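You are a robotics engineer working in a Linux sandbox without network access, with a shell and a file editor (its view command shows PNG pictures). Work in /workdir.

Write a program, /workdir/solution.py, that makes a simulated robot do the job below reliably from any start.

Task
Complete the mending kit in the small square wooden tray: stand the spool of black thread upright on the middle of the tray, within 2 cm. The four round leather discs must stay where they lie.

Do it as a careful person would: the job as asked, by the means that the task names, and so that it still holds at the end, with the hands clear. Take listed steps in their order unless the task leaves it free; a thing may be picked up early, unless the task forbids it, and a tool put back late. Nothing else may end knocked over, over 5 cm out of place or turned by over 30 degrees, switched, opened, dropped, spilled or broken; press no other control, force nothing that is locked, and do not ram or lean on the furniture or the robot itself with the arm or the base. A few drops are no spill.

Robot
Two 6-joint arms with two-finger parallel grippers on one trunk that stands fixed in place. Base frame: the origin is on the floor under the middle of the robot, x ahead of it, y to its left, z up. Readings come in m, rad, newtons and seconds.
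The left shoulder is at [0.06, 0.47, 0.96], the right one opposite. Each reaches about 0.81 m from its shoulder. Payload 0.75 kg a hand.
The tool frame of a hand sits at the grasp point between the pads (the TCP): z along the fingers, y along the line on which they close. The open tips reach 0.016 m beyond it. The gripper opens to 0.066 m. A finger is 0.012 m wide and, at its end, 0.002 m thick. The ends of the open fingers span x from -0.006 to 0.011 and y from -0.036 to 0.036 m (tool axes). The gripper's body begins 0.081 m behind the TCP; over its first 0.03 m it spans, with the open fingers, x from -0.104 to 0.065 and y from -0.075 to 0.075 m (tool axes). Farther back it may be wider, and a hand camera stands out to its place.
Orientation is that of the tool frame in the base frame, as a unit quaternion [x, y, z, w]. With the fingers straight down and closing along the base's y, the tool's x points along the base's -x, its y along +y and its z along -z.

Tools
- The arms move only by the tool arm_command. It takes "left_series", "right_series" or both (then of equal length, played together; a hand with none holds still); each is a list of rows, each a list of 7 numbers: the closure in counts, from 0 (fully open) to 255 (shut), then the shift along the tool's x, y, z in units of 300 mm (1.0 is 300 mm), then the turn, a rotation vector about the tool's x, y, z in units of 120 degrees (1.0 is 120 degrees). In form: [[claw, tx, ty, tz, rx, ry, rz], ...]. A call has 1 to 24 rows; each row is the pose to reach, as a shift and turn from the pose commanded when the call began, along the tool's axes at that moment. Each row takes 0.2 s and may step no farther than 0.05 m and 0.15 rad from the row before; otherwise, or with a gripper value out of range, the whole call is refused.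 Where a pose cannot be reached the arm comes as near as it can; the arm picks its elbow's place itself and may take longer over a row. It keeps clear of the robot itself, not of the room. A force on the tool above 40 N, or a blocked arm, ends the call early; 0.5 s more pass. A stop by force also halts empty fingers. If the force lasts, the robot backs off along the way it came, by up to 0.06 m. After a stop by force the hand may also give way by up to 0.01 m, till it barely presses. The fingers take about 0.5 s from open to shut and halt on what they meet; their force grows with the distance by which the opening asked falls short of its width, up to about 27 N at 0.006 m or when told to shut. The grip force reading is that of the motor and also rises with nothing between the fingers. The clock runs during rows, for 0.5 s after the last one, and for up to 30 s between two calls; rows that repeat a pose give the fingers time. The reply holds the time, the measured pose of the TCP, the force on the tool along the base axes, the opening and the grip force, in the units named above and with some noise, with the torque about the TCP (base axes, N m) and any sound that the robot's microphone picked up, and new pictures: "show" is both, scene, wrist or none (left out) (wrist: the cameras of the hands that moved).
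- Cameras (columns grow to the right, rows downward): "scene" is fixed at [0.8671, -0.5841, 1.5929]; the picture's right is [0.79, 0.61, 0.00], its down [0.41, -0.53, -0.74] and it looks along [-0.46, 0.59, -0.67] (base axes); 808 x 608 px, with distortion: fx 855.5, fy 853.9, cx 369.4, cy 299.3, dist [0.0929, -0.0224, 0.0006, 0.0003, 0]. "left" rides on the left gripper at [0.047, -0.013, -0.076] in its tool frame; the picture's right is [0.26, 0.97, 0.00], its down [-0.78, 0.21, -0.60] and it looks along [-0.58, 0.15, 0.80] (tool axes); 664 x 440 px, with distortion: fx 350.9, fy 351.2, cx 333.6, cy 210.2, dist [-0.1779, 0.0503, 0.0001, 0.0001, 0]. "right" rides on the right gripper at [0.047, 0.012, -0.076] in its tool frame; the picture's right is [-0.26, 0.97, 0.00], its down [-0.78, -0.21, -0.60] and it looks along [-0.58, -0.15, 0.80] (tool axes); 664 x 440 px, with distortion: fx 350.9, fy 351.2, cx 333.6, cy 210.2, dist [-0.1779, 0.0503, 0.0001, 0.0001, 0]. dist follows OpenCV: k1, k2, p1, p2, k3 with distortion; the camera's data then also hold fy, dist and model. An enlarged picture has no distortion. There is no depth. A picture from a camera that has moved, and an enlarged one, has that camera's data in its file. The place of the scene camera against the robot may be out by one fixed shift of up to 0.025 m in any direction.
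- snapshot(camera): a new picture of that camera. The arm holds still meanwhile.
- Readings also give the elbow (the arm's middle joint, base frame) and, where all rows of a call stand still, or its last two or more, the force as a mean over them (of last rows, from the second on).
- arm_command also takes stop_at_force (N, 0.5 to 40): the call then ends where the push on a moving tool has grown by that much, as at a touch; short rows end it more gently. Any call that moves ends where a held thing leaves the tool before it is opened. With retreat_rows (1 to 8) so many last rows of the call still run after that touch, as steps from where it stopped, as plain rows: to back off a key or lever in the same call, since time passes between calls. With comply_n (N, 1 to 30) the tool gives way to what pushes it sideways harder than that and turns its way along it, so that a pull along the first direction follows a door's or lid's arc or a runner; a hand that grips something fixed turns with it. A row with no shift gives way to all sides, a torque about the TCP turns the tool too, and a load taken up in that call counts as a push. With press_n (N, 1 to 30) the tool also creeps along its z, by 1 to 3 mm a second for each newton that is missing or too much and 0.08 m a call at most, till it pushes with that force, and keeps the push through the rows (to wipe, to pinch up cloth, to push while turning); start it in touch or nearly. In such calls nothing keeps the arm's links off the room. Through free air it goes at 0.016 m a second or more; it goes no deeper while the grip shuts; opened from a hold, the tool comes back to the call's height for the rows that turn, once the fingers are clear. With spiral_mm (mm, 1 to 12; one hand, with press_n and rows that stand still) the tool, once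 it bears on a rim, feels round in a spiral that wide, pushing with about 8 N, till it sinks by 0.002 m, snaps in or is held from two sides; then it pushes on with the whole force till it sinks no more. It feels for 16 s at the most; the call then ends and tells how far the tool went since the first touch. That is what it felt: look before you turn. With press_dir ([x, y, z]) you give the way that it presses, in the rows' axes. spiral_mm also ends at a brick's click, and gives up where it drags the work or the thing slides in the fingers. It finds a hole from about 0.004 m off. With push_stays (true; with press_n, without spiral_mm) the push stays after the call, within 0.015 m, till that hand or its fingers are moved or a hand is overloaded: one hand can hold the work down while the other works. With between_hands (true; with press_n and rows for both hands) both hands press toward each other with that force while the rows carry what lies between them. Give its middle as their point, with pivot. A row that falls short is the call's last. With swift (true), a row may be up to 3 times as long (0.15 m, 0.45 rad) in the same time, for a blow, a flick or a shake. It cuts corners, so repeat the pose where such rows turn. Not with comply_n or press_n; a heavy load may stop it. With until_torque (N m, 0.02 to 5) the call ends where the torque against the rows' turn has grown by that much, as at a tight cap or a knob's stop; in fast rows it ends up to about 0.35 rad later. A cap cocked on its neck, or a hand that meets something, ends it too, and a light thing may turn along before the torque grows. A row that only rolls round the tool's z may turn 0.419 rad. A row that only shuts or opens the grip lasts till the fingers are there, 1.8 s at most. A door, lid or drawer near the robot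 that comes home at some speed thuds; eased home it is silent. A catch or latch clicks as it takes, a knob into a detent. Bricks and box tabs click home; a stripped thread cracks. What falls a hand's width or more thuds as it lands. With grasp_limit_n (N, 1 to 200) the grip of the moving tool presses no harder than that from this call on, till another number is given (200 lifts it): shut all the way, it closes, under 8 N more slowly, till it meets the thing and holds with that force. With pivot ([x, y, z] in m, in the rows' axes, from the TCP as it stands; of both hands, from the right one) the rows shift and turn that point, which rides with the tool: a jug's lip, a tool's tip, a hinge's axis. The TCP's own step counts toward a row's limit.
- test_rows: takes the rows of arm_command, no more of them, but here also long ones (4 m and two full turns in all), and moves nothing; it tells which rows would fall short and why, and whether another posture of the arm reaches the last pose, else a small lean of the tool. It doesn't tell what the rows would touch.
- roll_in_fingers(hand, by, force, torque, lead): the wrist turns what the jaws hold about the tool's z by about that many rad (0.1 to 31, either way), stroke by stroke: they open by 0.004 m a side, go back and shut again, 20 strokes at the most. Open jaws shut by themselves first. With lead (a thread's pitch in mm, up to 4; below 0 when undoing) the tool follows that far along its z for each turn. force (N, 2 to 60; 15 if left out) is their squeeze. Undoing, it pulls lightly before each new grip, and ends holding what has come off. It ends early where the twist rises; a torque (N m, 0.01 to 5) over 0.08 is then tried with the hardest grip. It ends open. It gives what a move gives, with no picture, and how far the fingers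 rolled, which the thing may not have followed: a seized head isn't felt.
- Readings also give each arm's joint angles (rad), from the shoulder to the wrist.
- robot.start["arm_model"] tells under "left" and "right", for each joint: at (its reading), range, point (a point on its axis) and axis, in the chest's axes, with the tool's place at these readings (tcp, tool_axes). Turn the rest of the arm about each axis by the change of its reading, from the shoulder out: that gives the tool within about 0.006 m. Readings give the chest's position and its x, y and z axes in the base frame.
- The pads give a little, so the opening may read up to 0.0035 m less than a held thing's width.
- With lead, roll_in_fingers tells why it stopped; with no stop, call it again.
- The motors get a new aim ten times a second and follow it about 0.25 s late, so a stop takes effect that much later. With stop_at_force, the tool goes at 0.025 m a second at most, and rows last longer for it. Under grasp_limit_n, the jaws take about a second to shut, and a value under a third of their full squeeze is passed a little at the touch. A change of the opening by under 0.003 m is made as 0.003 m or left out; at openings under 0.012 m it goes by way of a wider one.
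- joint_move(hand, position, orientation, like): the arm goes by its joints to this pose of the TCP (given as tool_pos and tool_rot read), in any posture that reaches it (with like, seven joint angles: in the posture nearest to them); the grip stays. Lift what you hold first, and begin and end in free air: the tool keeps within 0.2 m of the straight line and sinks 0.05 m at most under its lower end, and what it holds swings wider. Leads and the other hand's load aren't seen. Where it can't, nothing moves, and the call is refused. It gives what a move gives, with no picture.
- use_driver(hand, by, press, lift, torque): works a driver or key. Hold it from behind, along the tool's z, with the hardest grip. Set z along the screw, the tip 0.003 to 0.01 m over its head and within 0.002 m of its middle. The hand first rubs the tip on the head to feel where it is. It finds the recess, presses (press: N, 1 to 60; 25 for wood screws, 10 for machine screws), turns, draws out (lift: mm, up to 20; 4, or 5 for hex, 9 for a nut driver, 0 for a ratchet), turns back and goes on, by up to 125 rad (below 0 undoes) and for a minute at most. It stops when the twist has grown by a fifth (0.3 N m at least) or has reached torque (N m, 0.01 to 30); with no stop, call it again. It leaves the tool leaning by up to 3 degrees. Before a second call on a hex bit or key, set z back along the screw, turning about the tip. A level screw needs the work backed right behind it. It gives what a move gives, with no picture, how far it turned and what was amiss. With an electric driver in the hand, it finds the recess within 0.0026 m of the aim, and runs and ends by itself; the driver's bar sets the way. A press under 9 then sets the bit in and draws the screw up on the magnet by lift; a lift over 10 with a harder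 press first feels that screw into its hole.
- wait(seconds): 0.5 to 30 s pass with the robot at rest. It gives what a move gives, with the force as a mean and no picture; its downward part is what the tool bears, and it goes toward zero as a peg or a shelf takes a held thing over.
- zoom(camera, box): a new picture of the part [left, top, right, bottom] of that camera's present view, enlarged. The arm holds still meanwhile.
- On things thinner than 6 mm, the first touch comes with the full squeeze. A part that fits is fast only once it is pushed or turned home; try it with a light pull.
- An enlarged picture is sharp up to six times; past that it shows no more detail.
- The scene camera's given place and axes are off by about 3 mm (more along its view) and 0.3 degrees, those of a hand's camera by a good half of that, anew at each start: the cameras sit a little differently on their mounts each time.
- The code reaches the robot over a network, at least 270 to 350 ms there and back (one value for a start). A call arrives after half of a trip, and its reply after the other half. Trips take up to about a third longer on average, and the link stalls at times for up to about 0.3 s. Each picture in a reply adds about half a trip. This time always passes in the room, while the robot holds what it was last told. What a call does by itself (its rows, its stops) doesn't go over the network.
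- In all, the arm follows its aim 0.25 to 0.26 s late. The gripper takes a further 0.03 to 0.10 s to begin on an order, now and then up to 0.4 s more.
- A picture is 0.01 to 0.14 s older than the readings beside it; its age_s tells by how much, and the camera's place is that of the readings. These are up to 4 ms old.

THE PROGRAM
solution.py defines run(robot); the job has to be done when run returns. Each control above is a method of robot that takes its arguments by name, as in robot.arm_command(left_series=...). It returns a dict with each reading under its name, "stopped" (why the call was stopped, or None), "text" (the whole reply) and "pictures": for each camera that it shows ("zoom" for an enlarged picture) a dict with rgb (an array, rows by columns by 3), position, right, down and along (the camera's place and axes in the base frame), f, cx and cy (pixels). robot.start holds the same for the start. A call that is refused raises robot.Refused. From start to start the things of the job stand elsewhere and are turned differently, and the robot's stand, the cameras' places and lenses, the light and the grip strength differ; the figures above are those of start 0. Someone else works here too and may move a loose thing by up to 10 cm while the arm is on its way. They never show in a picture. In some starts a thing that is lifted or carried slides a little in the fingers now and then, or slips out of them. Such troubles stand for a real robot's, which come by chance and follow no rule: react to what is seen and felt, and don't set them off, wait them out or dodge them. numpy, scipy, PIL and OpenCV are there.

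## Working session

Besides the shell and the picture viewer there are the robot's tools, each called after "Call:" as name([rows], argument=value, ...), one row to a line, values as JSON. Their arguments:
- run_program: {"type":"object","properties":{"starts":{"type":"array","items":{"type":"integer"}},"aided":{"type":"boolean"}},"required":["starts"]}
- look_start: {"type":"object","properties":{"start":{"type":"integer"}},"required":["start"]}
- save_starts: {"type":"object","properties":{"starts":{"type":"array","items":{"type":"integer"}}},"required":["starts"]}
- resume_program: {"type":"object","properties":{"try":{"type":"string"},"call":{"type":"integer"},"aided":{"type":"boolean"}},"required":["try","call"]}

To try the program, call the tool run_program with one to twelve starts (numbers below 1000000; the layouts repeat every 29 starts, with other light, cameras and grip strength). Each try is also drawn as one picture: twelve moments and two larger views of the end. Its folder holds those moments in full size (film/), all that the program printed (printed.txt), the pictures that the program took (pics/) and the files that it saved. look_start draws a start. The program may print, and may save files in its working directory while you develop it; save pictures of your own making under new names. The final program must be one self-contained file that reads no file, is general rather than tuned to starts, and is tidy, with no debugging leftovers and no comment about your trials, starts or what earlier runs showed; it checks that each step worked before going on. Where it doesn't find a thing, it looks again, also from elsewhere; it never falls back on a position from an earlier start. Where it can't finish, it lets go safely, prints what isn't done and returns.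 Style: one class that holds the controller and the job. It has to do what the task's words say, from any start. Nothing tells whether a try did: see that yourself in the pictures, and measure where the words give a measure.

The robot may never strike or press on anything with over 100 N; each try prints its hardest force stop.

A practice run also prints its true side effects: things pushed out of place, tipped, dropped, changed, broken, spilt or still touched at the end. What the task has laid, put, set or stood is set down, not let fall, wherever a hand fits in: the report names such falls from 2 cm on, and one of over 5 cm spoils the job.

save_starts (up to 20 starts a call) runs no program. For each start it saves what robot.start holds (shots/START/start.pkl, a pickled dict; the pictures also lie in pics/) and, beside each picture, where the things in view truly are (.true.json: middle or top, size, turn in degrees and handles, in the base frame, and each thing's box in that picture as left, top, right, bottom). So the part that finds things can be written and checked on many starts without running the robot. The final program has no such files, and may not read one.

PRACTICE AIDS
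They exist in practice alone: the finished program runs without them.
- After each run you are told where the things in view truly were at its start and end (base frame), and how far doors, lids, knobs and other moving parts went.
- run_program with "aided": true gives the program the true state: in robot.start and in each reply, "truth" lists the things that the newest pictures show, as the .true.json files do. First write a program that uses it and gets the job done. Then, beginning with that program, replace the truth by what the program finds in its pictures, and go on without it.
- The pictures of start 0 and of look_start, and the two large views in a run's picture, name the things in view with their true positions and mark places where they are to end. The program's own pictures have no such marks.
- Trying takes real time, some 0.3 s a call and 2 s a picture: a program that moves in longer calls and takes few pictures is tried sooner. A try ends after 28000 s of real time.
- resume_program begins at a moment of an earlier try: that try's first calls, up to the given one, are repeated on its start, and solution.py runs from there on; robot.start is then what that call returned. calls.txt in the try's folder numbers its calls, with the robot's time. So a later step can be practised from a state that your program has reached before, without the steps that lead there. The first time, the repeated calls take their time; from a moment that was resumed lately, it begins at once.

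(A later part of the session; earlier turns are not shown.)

Call:
run_program(starts=[290005,290012,290015,290019,290027,580012,580027,580001,580018,580007])

```text
start 290005: the program ran to its end; ended at 95 s after 46 calls; force stops 0; side effects: none; picture: runs/030_start290005/film.png
truly, at the start (base frame, m): thread spool middle [0.67, -0.134, 0.778], turned 171.0 degrees; wooden tray top [0.48, 0.073, 0.754], turned -79.0 degrees; sewing needle middle [0.633, -0.216, 0.845], turned 130.0 degrees; yarn end middle [0.488, -0.092, 0.751]; sewing needle middle [0.635, -0.197, 0.842], turned 130.0 degrees; steel pin middle [0.643, -0.226, 0.845], turned 130.0 degrees; steel pin middle [0.646, -0.229, 0.845], turned 130.0 degrees; part-used yarn skein middle [0.572, -0.136, 0.769]; thread end middle [0.659, -0.224, 0.835]; leather disc middle [0.448, 0.094, 0.756], turned -79.0 degrees; pincushion middle [0.653, -0.216, 0.816], turned 130.0 degrees; clear lid middle [0.578, -0.304, 0.752], turned 85.0 degrees; leather disc middle [0.459, 0.041, 0.756], turned -79.0 degrees; stem glass middle [0.653, -0.216, 0.795], turned -90.0 degrees; wooden tray middle [0.48, 0.073, 0.756], turned -79.0 degrees; banded yarn skein middle [0.605, -0.062, 0.774]
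truly, at the end (base frame, m): thread spool middle [0.481, 0.073, 0.782], turned -152.0 degrees; wooden tray top [0.48, 0.073, 0.754], turned -79.0 degrees; satin band middle [0.572, -0.471, 0.77], its own corners [[0.561, -0.415, 0.789], [0.557, -0.508, 0.789], [0.587, -0.517, 0.75], [0.58, -0.429, 0.789]], 26% lying open; satin band middle [0.602, -0.452, 0.77], its own corners [[0.587, -0.409, 0.75], [0.589, -0.488, 0.789], [0.621, -0.493, 0.789], [0.618, -0.417, 0.789]], 29% lying open; masked display head middle [0.716, -0.562, 0.91], turned -90.0 degrees; clear lid middle [0.578, -0.304, 0.752], turned 85.0 degrees; clear box middle [0.655, -0.35, 0.79], turned 96.0 degrees
Done: the spool stands 1 mm from the middle of the tray.

start 290012: the program ran to its end; ended at 99 s after 46 calls; force stops 0; side effects: none; picture: runs/030_start290012/film.png
truly, at the start (base frame, m): thread spool middle [0.672, -0.14, 0.778], turned -158.0 degrees; wooden tray top [0.463, -0.011, 0.754], turned 114.0 degrees; leather disc middle [0.427, 0.002, 0.756], turned 114.0 degrees; leather disc middle [0.476, 0.025, 0.756], turned 114.0 degrees; wooden tray middle [0.463, -0.011, 0.756], turned 114.0 degrees; leather disc middle [0.45, -0.047, 0.756], turned 114.0 degrees; leather disc middle [0.499, -0.025, 0.756], turned 114.0 degrees; yarn end middle [0.488, -0.092, 0.751]; sewing needle middle [0.635, -0.197, 0.842], turned 130.0 degrees; part-used yarn skein middle [0.572, -0.136, 0.769]; thread end middle [0.659, -0.224, 0.835]; pincushion middle [0.653, -0.216, 0.816], turned 130.0 degrees; banded yarn skein middle [0.605, -0.062, 0.774]; clear lid middle [0.578, -0.304, 0.752], turned 85.0 degrees; stem glass middle [0.653, -0.216, 0.795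], turned -90.0 degrees; yarn tangle middle [0.638, -0.16, 0.762]
truly, at the end (base frame, m): thread spool middle [0.458, -0.004, 0.782], turned -163.0 degrees; wooden tray top [0.463, -0.011, 0.754], turned 114.0 degrees; satin band middle [0.572, -0.471, 0.77], its own corners [[0.561, -0.415, 0.789], [0.557, -0.508, 0.789], [0.587, -0.517, 0.75], [0.58, -0.429, 0.789]], 26% lying open; satin band middle [0.602, -0.452, 0.77], its own corners [[0.587, -0.409, 0.75], [0.589, -0.488, 0.789], [0.621, -0.493, 0.789], [0.618, -0.417, 0.789]], 29% lying open; masked display head middle [0.716, -0.562, 0.91], turned -90.0 degrees; clear lid middle [0.578, -0.304, 0.752], turned 85.0 degrees; clear box middle [0.655, -0.35, 0.79], turned 96.0 degrees
Done: the spool stands 9 mm from the middle of the tray.

start 290015: the program ran to its end; ended at 94 s after 47 calls; force stops 0; side effects: none; picture: runs/030_start290015/film.png
truly, at the start (base frame, m): thread spool middle [0.675, -0.12, 0.778], turned -169.0 degrees; wooden tray top [0.467, 0.079, 0.754], turned 146.0 degrees; leather disc middle [0.429, 0.072, 0.756], turned 146.0 degrees; leather disc middle [0.46, 0.116, 0.756], turned 146.0 degrees; wooden tray middle [0.467, 0.079, 0.756], turned 146.0 degrees; leather disc middle [0.474, 0.041, 0.756], turned 146.0 degrees; leather disc middle [0.505, 0.086, 0.756], turned 146.0 degrees; yarn end middle [0.488, -0.092, 0.751]; banded yarn skein middle [0.605, -0.062, 0.774]
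truly, at the end (base frame, m): thread spool middle [0.467, 0.082, 0.782], turned -136.0 degrees; wooden tray top [0.467, 0.079, 0.754], turned 146.0 degrees; satin band middle [0.572, -0.471, 0.77], its own corners [[0.561, -0.415, 0.789], [0.557, -0.508, 0.789], [0.587, -0.517, 0.75], [0.58, -0.429, 0.789]], 26% lying open; satin band middle [0.602, -0.452, 0.77], its own corners [[0.587, -0.409, 0.75], [0.589, -0.488, 0.789], [0.621, -0.493, 0.789], [0.618, -0.417, 0.789]], 29% lying open; masked display head middle [0.716, -0.562, 0.91], turned -90.0 degrees; clear box middle [0.655, -0.35, 0.79], turned 96.0 degrees; clear lid middle [0.578, -0.304, 0.752], turned 85.0 degrees
Done: the spool stands 2 mm from the middle of the tray.

start 290019: the program ran to its end; ended at 93 s after 46 calls; force stops 0; side effects: none; picture: runs/030_start290019/film.png
truly, at the start (base frame, m): thread spool middle [0.675, -0.136, 0.778], turned -107.0 degrees; wooden tray top [0.496, 0.032, 0.754], turned -106.0 degrees; yarn end middle [0.488, -0.092, 0.751]; sewing needle middle [0.633, -0.216, 0.845], turned 130.0 degrees; sewing needle middle [0.635, -0.197, 0.842], turned 130.0 degrees; part-used yarn skein middle [0.572, -0.136, 0.769]; leather disc middle [0.477, 0.065, 0.756], turned -106.0 degrees; leather disc middle [0.463, 0.013, 0.756], turned -106.0 degrees; thread end middle [0.659, -0.224, 0.835]; wooden tray middle [0.496, 0.032, 0.756], turned -106.0 degrees; pincushion middle [0.653, -0.216, 0.816], turned 130.0 degrees; clear lid middle [0.578, -0.304, 0.752], turned 85.0 degrees; leather disc middle [0.515, -0.001, 0.756], turned -106.0 degrees; stem glass middle [0.653, -0.216, 0.795], turned -90.0 degrees; leather disc middle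 [0.529, 0.051, 0.756], turned -106.0 degrees; banded yarn skein middle [0.605, -0.062, 0.774]
truly, at the end (base frame, m): thread spool middle [0.497, 0.03, 0.782], turned -74.0 degrees; wooden tray top [0.496, 0.032, 0.754], turned -106.0 degrees; satin band middle [0.572, -0.471, 0.77], its own corners [[0.561, -0.415, 0.789], [0.557, -0.508, 0.789], [0.587, -0.517, 0.75], [0.58, -0.429, 0.789]], 26% lying open; satin band middle [0.602, -0.452, 0.77], its own corners [[0.587, -0.409, 0.75], [0.589, -0.488, 0.789], [0.621, -0.493, 0.789], [0.618, -0.417, 0.789]], 29% lying open; masked display head middle [0.716, -0.562, 0.91], turned -90.0 degrees; clear lid middle [0.578, -0.304, 0.752], turned 85.0 degrees; clear box middle [0.655, -0.35, 0.79], turned 96.0 degrees
Done: the spool stands 2 mm from the middle of the tray.

start 290027: the program ran to its end; ended at 96 s after 49 calls; force stops 2, the hardest at 40 N; side effects: none; picture: runs/030_start290027/film.png
truly, at the start (base frame, m): thread spool middle [0.671, -0.112, 0.778], turned 175.0 degrees; wooden tray top [0.475, 0.092, 0.754], turned 40.0 degrees; leather disc middle [0.437, 0.095, 0.756], turned 40.0 degrees; wooden tray middle [0.475, 0.092, 0.756], turned 40.0 degrees; leather disc middle [0.472, 0.054, 0.756], turned 40.0 degrees; leather disc middle [0.478, 0.13, 0.756], turned 40.0 degrees; yarn end middle [0.488, -0.092, 0.751]; leather disc middle [0.513, 0.089, 0.756], turned 40.0 degrees; part-used yarn skein middle [0.572, -0.136, 0.769]; sewing needle middle [0.635, -0.197, 0.842], turned 130.0 degrees; steel pin middle [0.646, -0.229, 0.845], turned 130.0 degrees; banded yarn skein middle [0.605, -0.062, 0.774]; thread end middle [0.659, -0.224, 0.835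]; pincushion middle [0.653, -0.216, 0.816], turned 130.0 degrees; clear lid middle [0.578, -0.303, 0.752], turned 85.0 degrees; stem glass middle [0.653, -0.216, 0.795], turned -90.0 degrees
truly, at the end (base frame, m): thread spool middle [0.478, 0.095, 0.782], turned -154.0 degrees; wooden tray top [0.475, 0.092, 0.754], turned 40.0 degrees; satin band middle [0.572, -0.471, 0.77], its own corners [[0.561, -0.415, 0.789], [0.557, -0.508, 0.789], [0.587, -0.517, 0.75], [0.581, -0.429, 0.789]], 26% lying open; satin band middle [0.602, -0.452, 0.77], its own corners [[0.587, -0.409, 0.75], [0.589, -0.488, 0.789], [0.621, -0.493, 0.789], [0.618, -0.417, 0.789]], 29% lying open; masked display head middle [0.716, -0.562, 0.91], turned -90.0 degrees; clear lid middle [0.578, -0.303, 0.752], turned 85.0 degrees; clear box middle [0.655, -0.35, 0.79], turned 96.0 degrees
Done: the spool stands 3 mm from the middle of the tray.

start 580012: the program ran to its end; ended at 103 s after 47 calls; force stops 0; side effects: none; picture: runs/030_start580012/film.png
truly, at the start (base frame, m): thread spool middle [0.672, -0.14, 0.778], turned -158.0 degrees; wooden tray top [0.463, -0.011, 0.754], turned 114.0 degrees; leather disc middle [0.427, 0.002, 0.756], turned 114.0 degrees; leather disc middle [0.476, 0.025, 0.756], turned 114.0 degrees; wooden tray middle [0.463, -0.011, 0.756], turned 114.0 degrees; leather disc middle [0.45, -0.047, 0.756], turned 114.0 degrees; leather disc middle [0.499, -0.025, 0.756], turned 114.0 degrees; yarn end middle [0.488, -0.092, 0.751]
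truly, at the end (base frame, m): thread spool middle [0.459, -0.006, 0.782], turned -163.0 degrees; wooden tray top [0.463, -0.011, 0.754], turned 114.0 degrees; satin band middle [0.572, -0.471, 0.77], its own corners [[0.561, -0.415, 0.789], [0.557, -0.508, 0.789], [0.587, -0.517, 0.75], [0.58, -0.429, 0.789]], 26% lying open; satin band middle [0.602, -0.452, 0.77], its own corners [[0.587, -0.409, 0.75], [0.589, -0.488, 0.789], [0.621, -0.493, 0.789], [0.618, -0.417, 0.789]], 29% lying open; masked display head middle [0.716, -0.562, 0.91], turned -90.0 degrees; clear lid middle [0.578, -0.304, 0.752], turned 85.0 degrees; clear box middle [0.655, -0.35, 0.79], turned 96.0 degrees
Done: the spool stands 7 mm from the middle of the tray.

start 580027: the program ran to its end; ended at 100 s after 48 calls; force stops 1, the hardest at 40 N; side effects: none; picture: runs/030_start580027/film.png
truly, at the start (base frame, m): thread spool middle [0.671, -0.112, 0.778], turned 175.0 degrees; wooden tray top [0.475, 0.092, 0.754], turned 40.0 degrees; yarn end middle [0.488, -0.092, 0.751]; part-used yarn skein middle [0.572, -0.136, 0.769]; leather disc middle [0.437, 0.095, 0.756], turned 40.0 degrees; sewing needle middle [0.633, -0.216, 0.845], turned 130.0 degrees; sewing needle middle [0.635, -0.197, 0.842], turned 130.0 degrees; steel pin middle [0.643, -0.226, 0.845], turned 130.0 degrees; leather disc middle [0.472, 0.054, 0.756], turned 40.0 degrees; leather disc middle [0.478, 0.13, 0.756], turned 40.0 degrees; wooden tray middle [0.475, 0.092, 0.756], turned 40.0 degrees; banded yarn skein middle [0.605, -0.062, 0.774]; thread end middle [0.659, -0.224, 0.835]; pincushion middle [0.653, -0.216, 0.816], turned 130.0 degrees; leather disc middle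 [0.513, 0.089, 0.756], turned 40.0 degrees; stem glass middle [0.653, -0.216, 0.795], turned -90.0 degrees
truly, at the end (base frame, m): thread spool middle [0.477, 0.092, 0.782], turned -151.0 degrees; wooden tray top [0.475, 0.092, 0.754], turned 40.0 degrees; satin band middle [0.572, -0.471, 0.77], its own corners [[0.561, -0.415, 0.789], [0.557, -0.508, 0.789], [0.587, -0.517, 0.75], [0.58, -0.429, 0.789]], 26% lying open; satin band middle [0.602, -0.452, 0.77], its own corners [[0.587, -0.409, 0.75], [0.589, -0.488, 0.789], [0.621, -0.493, 0.789], [0.618, -0.417, 0.789]], 29% lying open; masked display head middle [0.716, -0.562, 0.91], turned -90.0 degrees; clear box middle [0.655, -0.35, 0.79], turned 96.0 degrees; clear lid middle [0.578, -0.304, 0.752], turned 85.0 degrees; steel pin middle [0.643, -0.226, 0.845], turned 130.0 degrees; sewing needle middle [0.633, -0.216, 0.845], turned 130.0 degrees
Done: the spool stands 2 mm from the middle of the tray.

start 580001: the program ran to its end; ended at 161 s after 85 calls; force stops 0; side effects: none; picture: runs/030_start580001/film.png
truly, at the start (base frame, m): thread spool middle [0.646, 0.152, 0.778], turned -115.0 degrees; wooden tray top [0.67, -0.165, 0.754], turned -68.0 degrees; wool needle middle [0.513, 0.074, 0.751], turned -157.0 degrees; fringe trim middle [0.54, 0.6, 0.764]; leather disc middle [0.635, -0.15, 0.756], turned -68.0 degrees; leather disc middle [0.655, -0.201, 0.756], turned -68.0 degrees; yarn skein middle [0.596, 0.115, 0.77]; wooden tray middle [0.67, -0.165, 0.756], turned -68.0 degrees; leather disc middle [0.685, -0.13, 0.756], turned -68.0 degrees; banded yarn skein middle [0.676, 0.047, 0.774]; leather disc middle [0.705, -0.181, 0.756], turned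 -68.0 degrees
truly, at the end (base frame, m): thread spool middle [0.673, -0.164, 0.782], turned 172.0 degrees; wooden tray top [0.67, -0.165, 0.754], turned -68.0 degrees; fringed eye patch middle [0.437, 0.336, 0.752], its own corners [[0.393, 0.218, 0.752], [0.568, 0.32, 0.752], [0.495, 0.446, 0.752], [0.306, 0.363, 0.752]], 100% lying open; fringe trim middle [0.54, 0.6, 0.764]
Done: the spool stands 2 mm from the middle of the tray.

start 580018: the program ran to its end; ended at 177 s after 87 calls; force stops 0; side effects: none; picture: runs/030_start580018/film.png
truly, at the start (base frame, m): thread spool middle [0.658, 0.146, 0.778], turned -120.0 degrees; wooden tray top [0.684, -0.171, 0.754], turned 41.0 degrees; fringe trim middle [0.54, 0.6, 0.764]; wool needle middle [0.513, 0.074, 0.751], turned -157.0 degrees; crochet hood middle [0.673, 0.624, 0.756], its own corners [[0.684, 0.512, 0.76], [0.755, 0.68, 0.758], [0.67, 0.728, 0.752], [0.605, 0.629, 0.758]], 100% lying open; leather disc middle [0.646, -0.168, 0.756], turned 41.0 degrees
truly, at the end (base frame, m): thread spool middle [0.685, -0.171, 0.782], turned -162.0 degrees; wooden tray top [0.684, -0.171, 0.754], turned 41.0 degrees; fringe trim middle [0.54, 0.6, 0.764]
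Done: the spool stands 1 mm from the middle of the tray.

start 580007: the program ran to its end; ended at 86 s after 46 calls; force stops 0; side effects: none; picture: runs/030_start580007/film.png
truly, at the start (base frame, m): thread spool middle [0.577, 0.112, 0.778], turned -46.0 degrees; wooden tray top [0.419, -0.016, 0.754], turned 159.0 degrees; leather disc middle [0.384, -0.032, 0.756], turned 159.0 degrees; leather disc middle [0.435, -0.051, 0.756], turned 159.0 degrees; wooden tray middle [0.419, -0.016, 0.756], turned 159.0 degrees; leather disc middle [0.404, 0.019, 0.756], turned 159.0 degrees; leather disc middle [0.454, -0.001, 0.756], turned 159.0 degrees; yarn end middle [0.551, -0.074, 0.751]; wool needle middle [0.639, 0.194, 0.751], turned 113.0 degrees; banded yarn skein middle [0.613, 0.031, 0.774]; yarn skein middle [0.68, 0.111, 0.77]; part-used yarn skein middle [0.642, -0.045, 0.769]; sewing needle middle [0.73, -0.044, 0.842], turned 175.0 degrees
truly, at the end (base frame, m): thread spool middle [0.42, -0.019, 0.782], turned -53.0 degrees; wooden tray top [0.419, -0.016, 0.754], turned 159.0 degrees
Done: the spool stands 4 mm from the middle of the tray.
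```

View /workdir/runs/030_start290012/film.png

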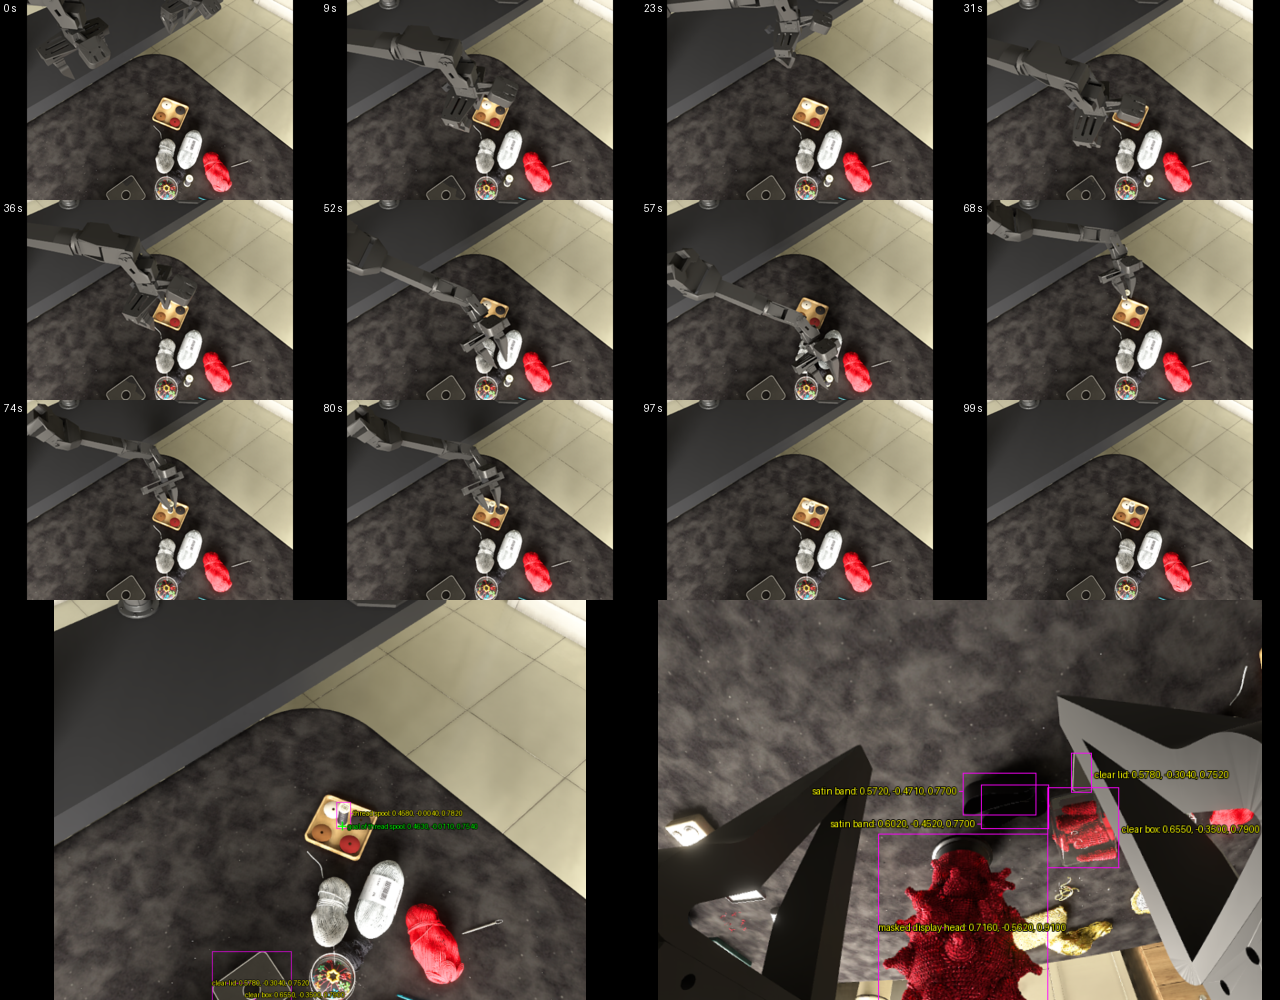

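```bash
cd /workdir; md5sum solution.py runs/030_start580007/solution.py; grep -c '^class ' solution.py; grep -n -E 'open\(|pickle|truth|self\.note|self\.keep' solution.py; grep -n 'print(' solution.py; cat runs/02[678]_*/printed.txt runs/030_*/printed.txt | cut -c1-5 | sort | uniq -c
```

```text
d2eeb506b0deaf53a7632fa4551b0909  solution.py
d2eeb506b0deaf53a7632fa4551b0909  runs/030_start580007/solution.py
1
1226:                print("Starting over:", trouble)
1232:            print("The hands could not be brought clear:", trouble)
1234:            print(f"Done: the spool stands {offset * 1000:.0f} mm from the middle of the tray.")
1236:            print("Not done: the spool was not seen standing on the middle of the tray.")
     39 Done:
```

```bash
cd /workdir && md5sum solution.py dev/final.py dev/old/final_d2ee.py && python3 -c "import ast;t=ast.parse(open('solution.py').read());print([ (type(n).__name__, getattr(n,'name',None)) for n in t.body if isinstance(n,(ast.ClassDef,ast.FunctionDef))])" && wc -l solution.py && grep -nE "open\(|pickle|imwrite|imread|np\.load|np\.save|truth" solution.py || echo "no file access or truth use"
```

```text
d2eeb506b0deaf53a7632fa4551b0909  solution.py
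d2eeb506b0deaf53a7632fa4551b0909  dev/final.py
d2eeb506b0deaf53a7632fa4551b0909  dev/old/final_d2ee.py
[('FunctionDef', 'unit'), ('FunctionDef', 'turn'), ('FunctionDef', 'turn_vector'), ('FunctionDef', 'angle_between'), ('FunctionDef', 'heading'), ('FunctionDef', 'on_table'), ('FunctionDef', 'apart'), ('FunctionDef', 'frame_about'), ('FunctionDef', 'make_view'), ('FunctionDef', 'project'), ('FunctionDef', 'rays'), ('FunctionDef', 'on_level'), ('FunctionDef', 'sample'), ('FunctionDef', 'mask_out'), ('FunctionDef', 'outline_in_picture'), ('FunctionDef', 'edge_contrast'), ('FunctionDef', 'slide_outline'), ('FunctionDef', 'fit_outline'), ('FunctionDef', 'known_mean'), ('FunctionDef', 'spool_parts'), ('FunctionDef', 'spool_outline'), ('FunctionDef', 'spool_likeness'), ('FunctionDef', 'spool_guesses'), ('FunctionDef', 'fit_spool'), ('FunctionDef', 'track_spool'), ('FunctionDef', 'search_spool'), ('FunctionDef', 'rounded_square'), ('FunctionDef', 'tray_outline'), ('FunctionDef', 'tray_guess'), ('FunctionDef', 'fit_tray'), ('FunctionDef', 'track_tray'), ('FunctionDef', 'search_tray'), ('FunctionDef', 'relief'), ('FunctionDef', 'map_cells'), ('FunctionDef', 'map_places'), ('FunctionDef', 'height_map'), ('FunctionDef', 'distance_field'), ('FunctionDef', 'bare_table'), ('FunctionDef', 'describe_arm'), ('FunctionDef', 'tool_pose'), ('FunctionDef', 'joint_angles'), ('FunctionDef', 'joint_room'), ('FunctionDef', 'leaning'), ('FunctionDef', 'bearing'), ('FunctionDef', 'viewpoint'), ('FunctionDef', 'straight'), ('FunctionDef', 'paced'), ('FunctionDef', 'hand_points'), ('FunctionDef', 'spool_points'), ('FunctionDef', 'holding'), ('FunctionDef', 'lean_of'), ('FunctionDef', 'pitched'), ('FunctionDef', 'poses_round'), ('FunctionDef', 'resting_angles'), ('ClassDef', 'SpoolJob'), ('FunctionDef',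 'run')]
1240 solution.py
no file access or truth use
```

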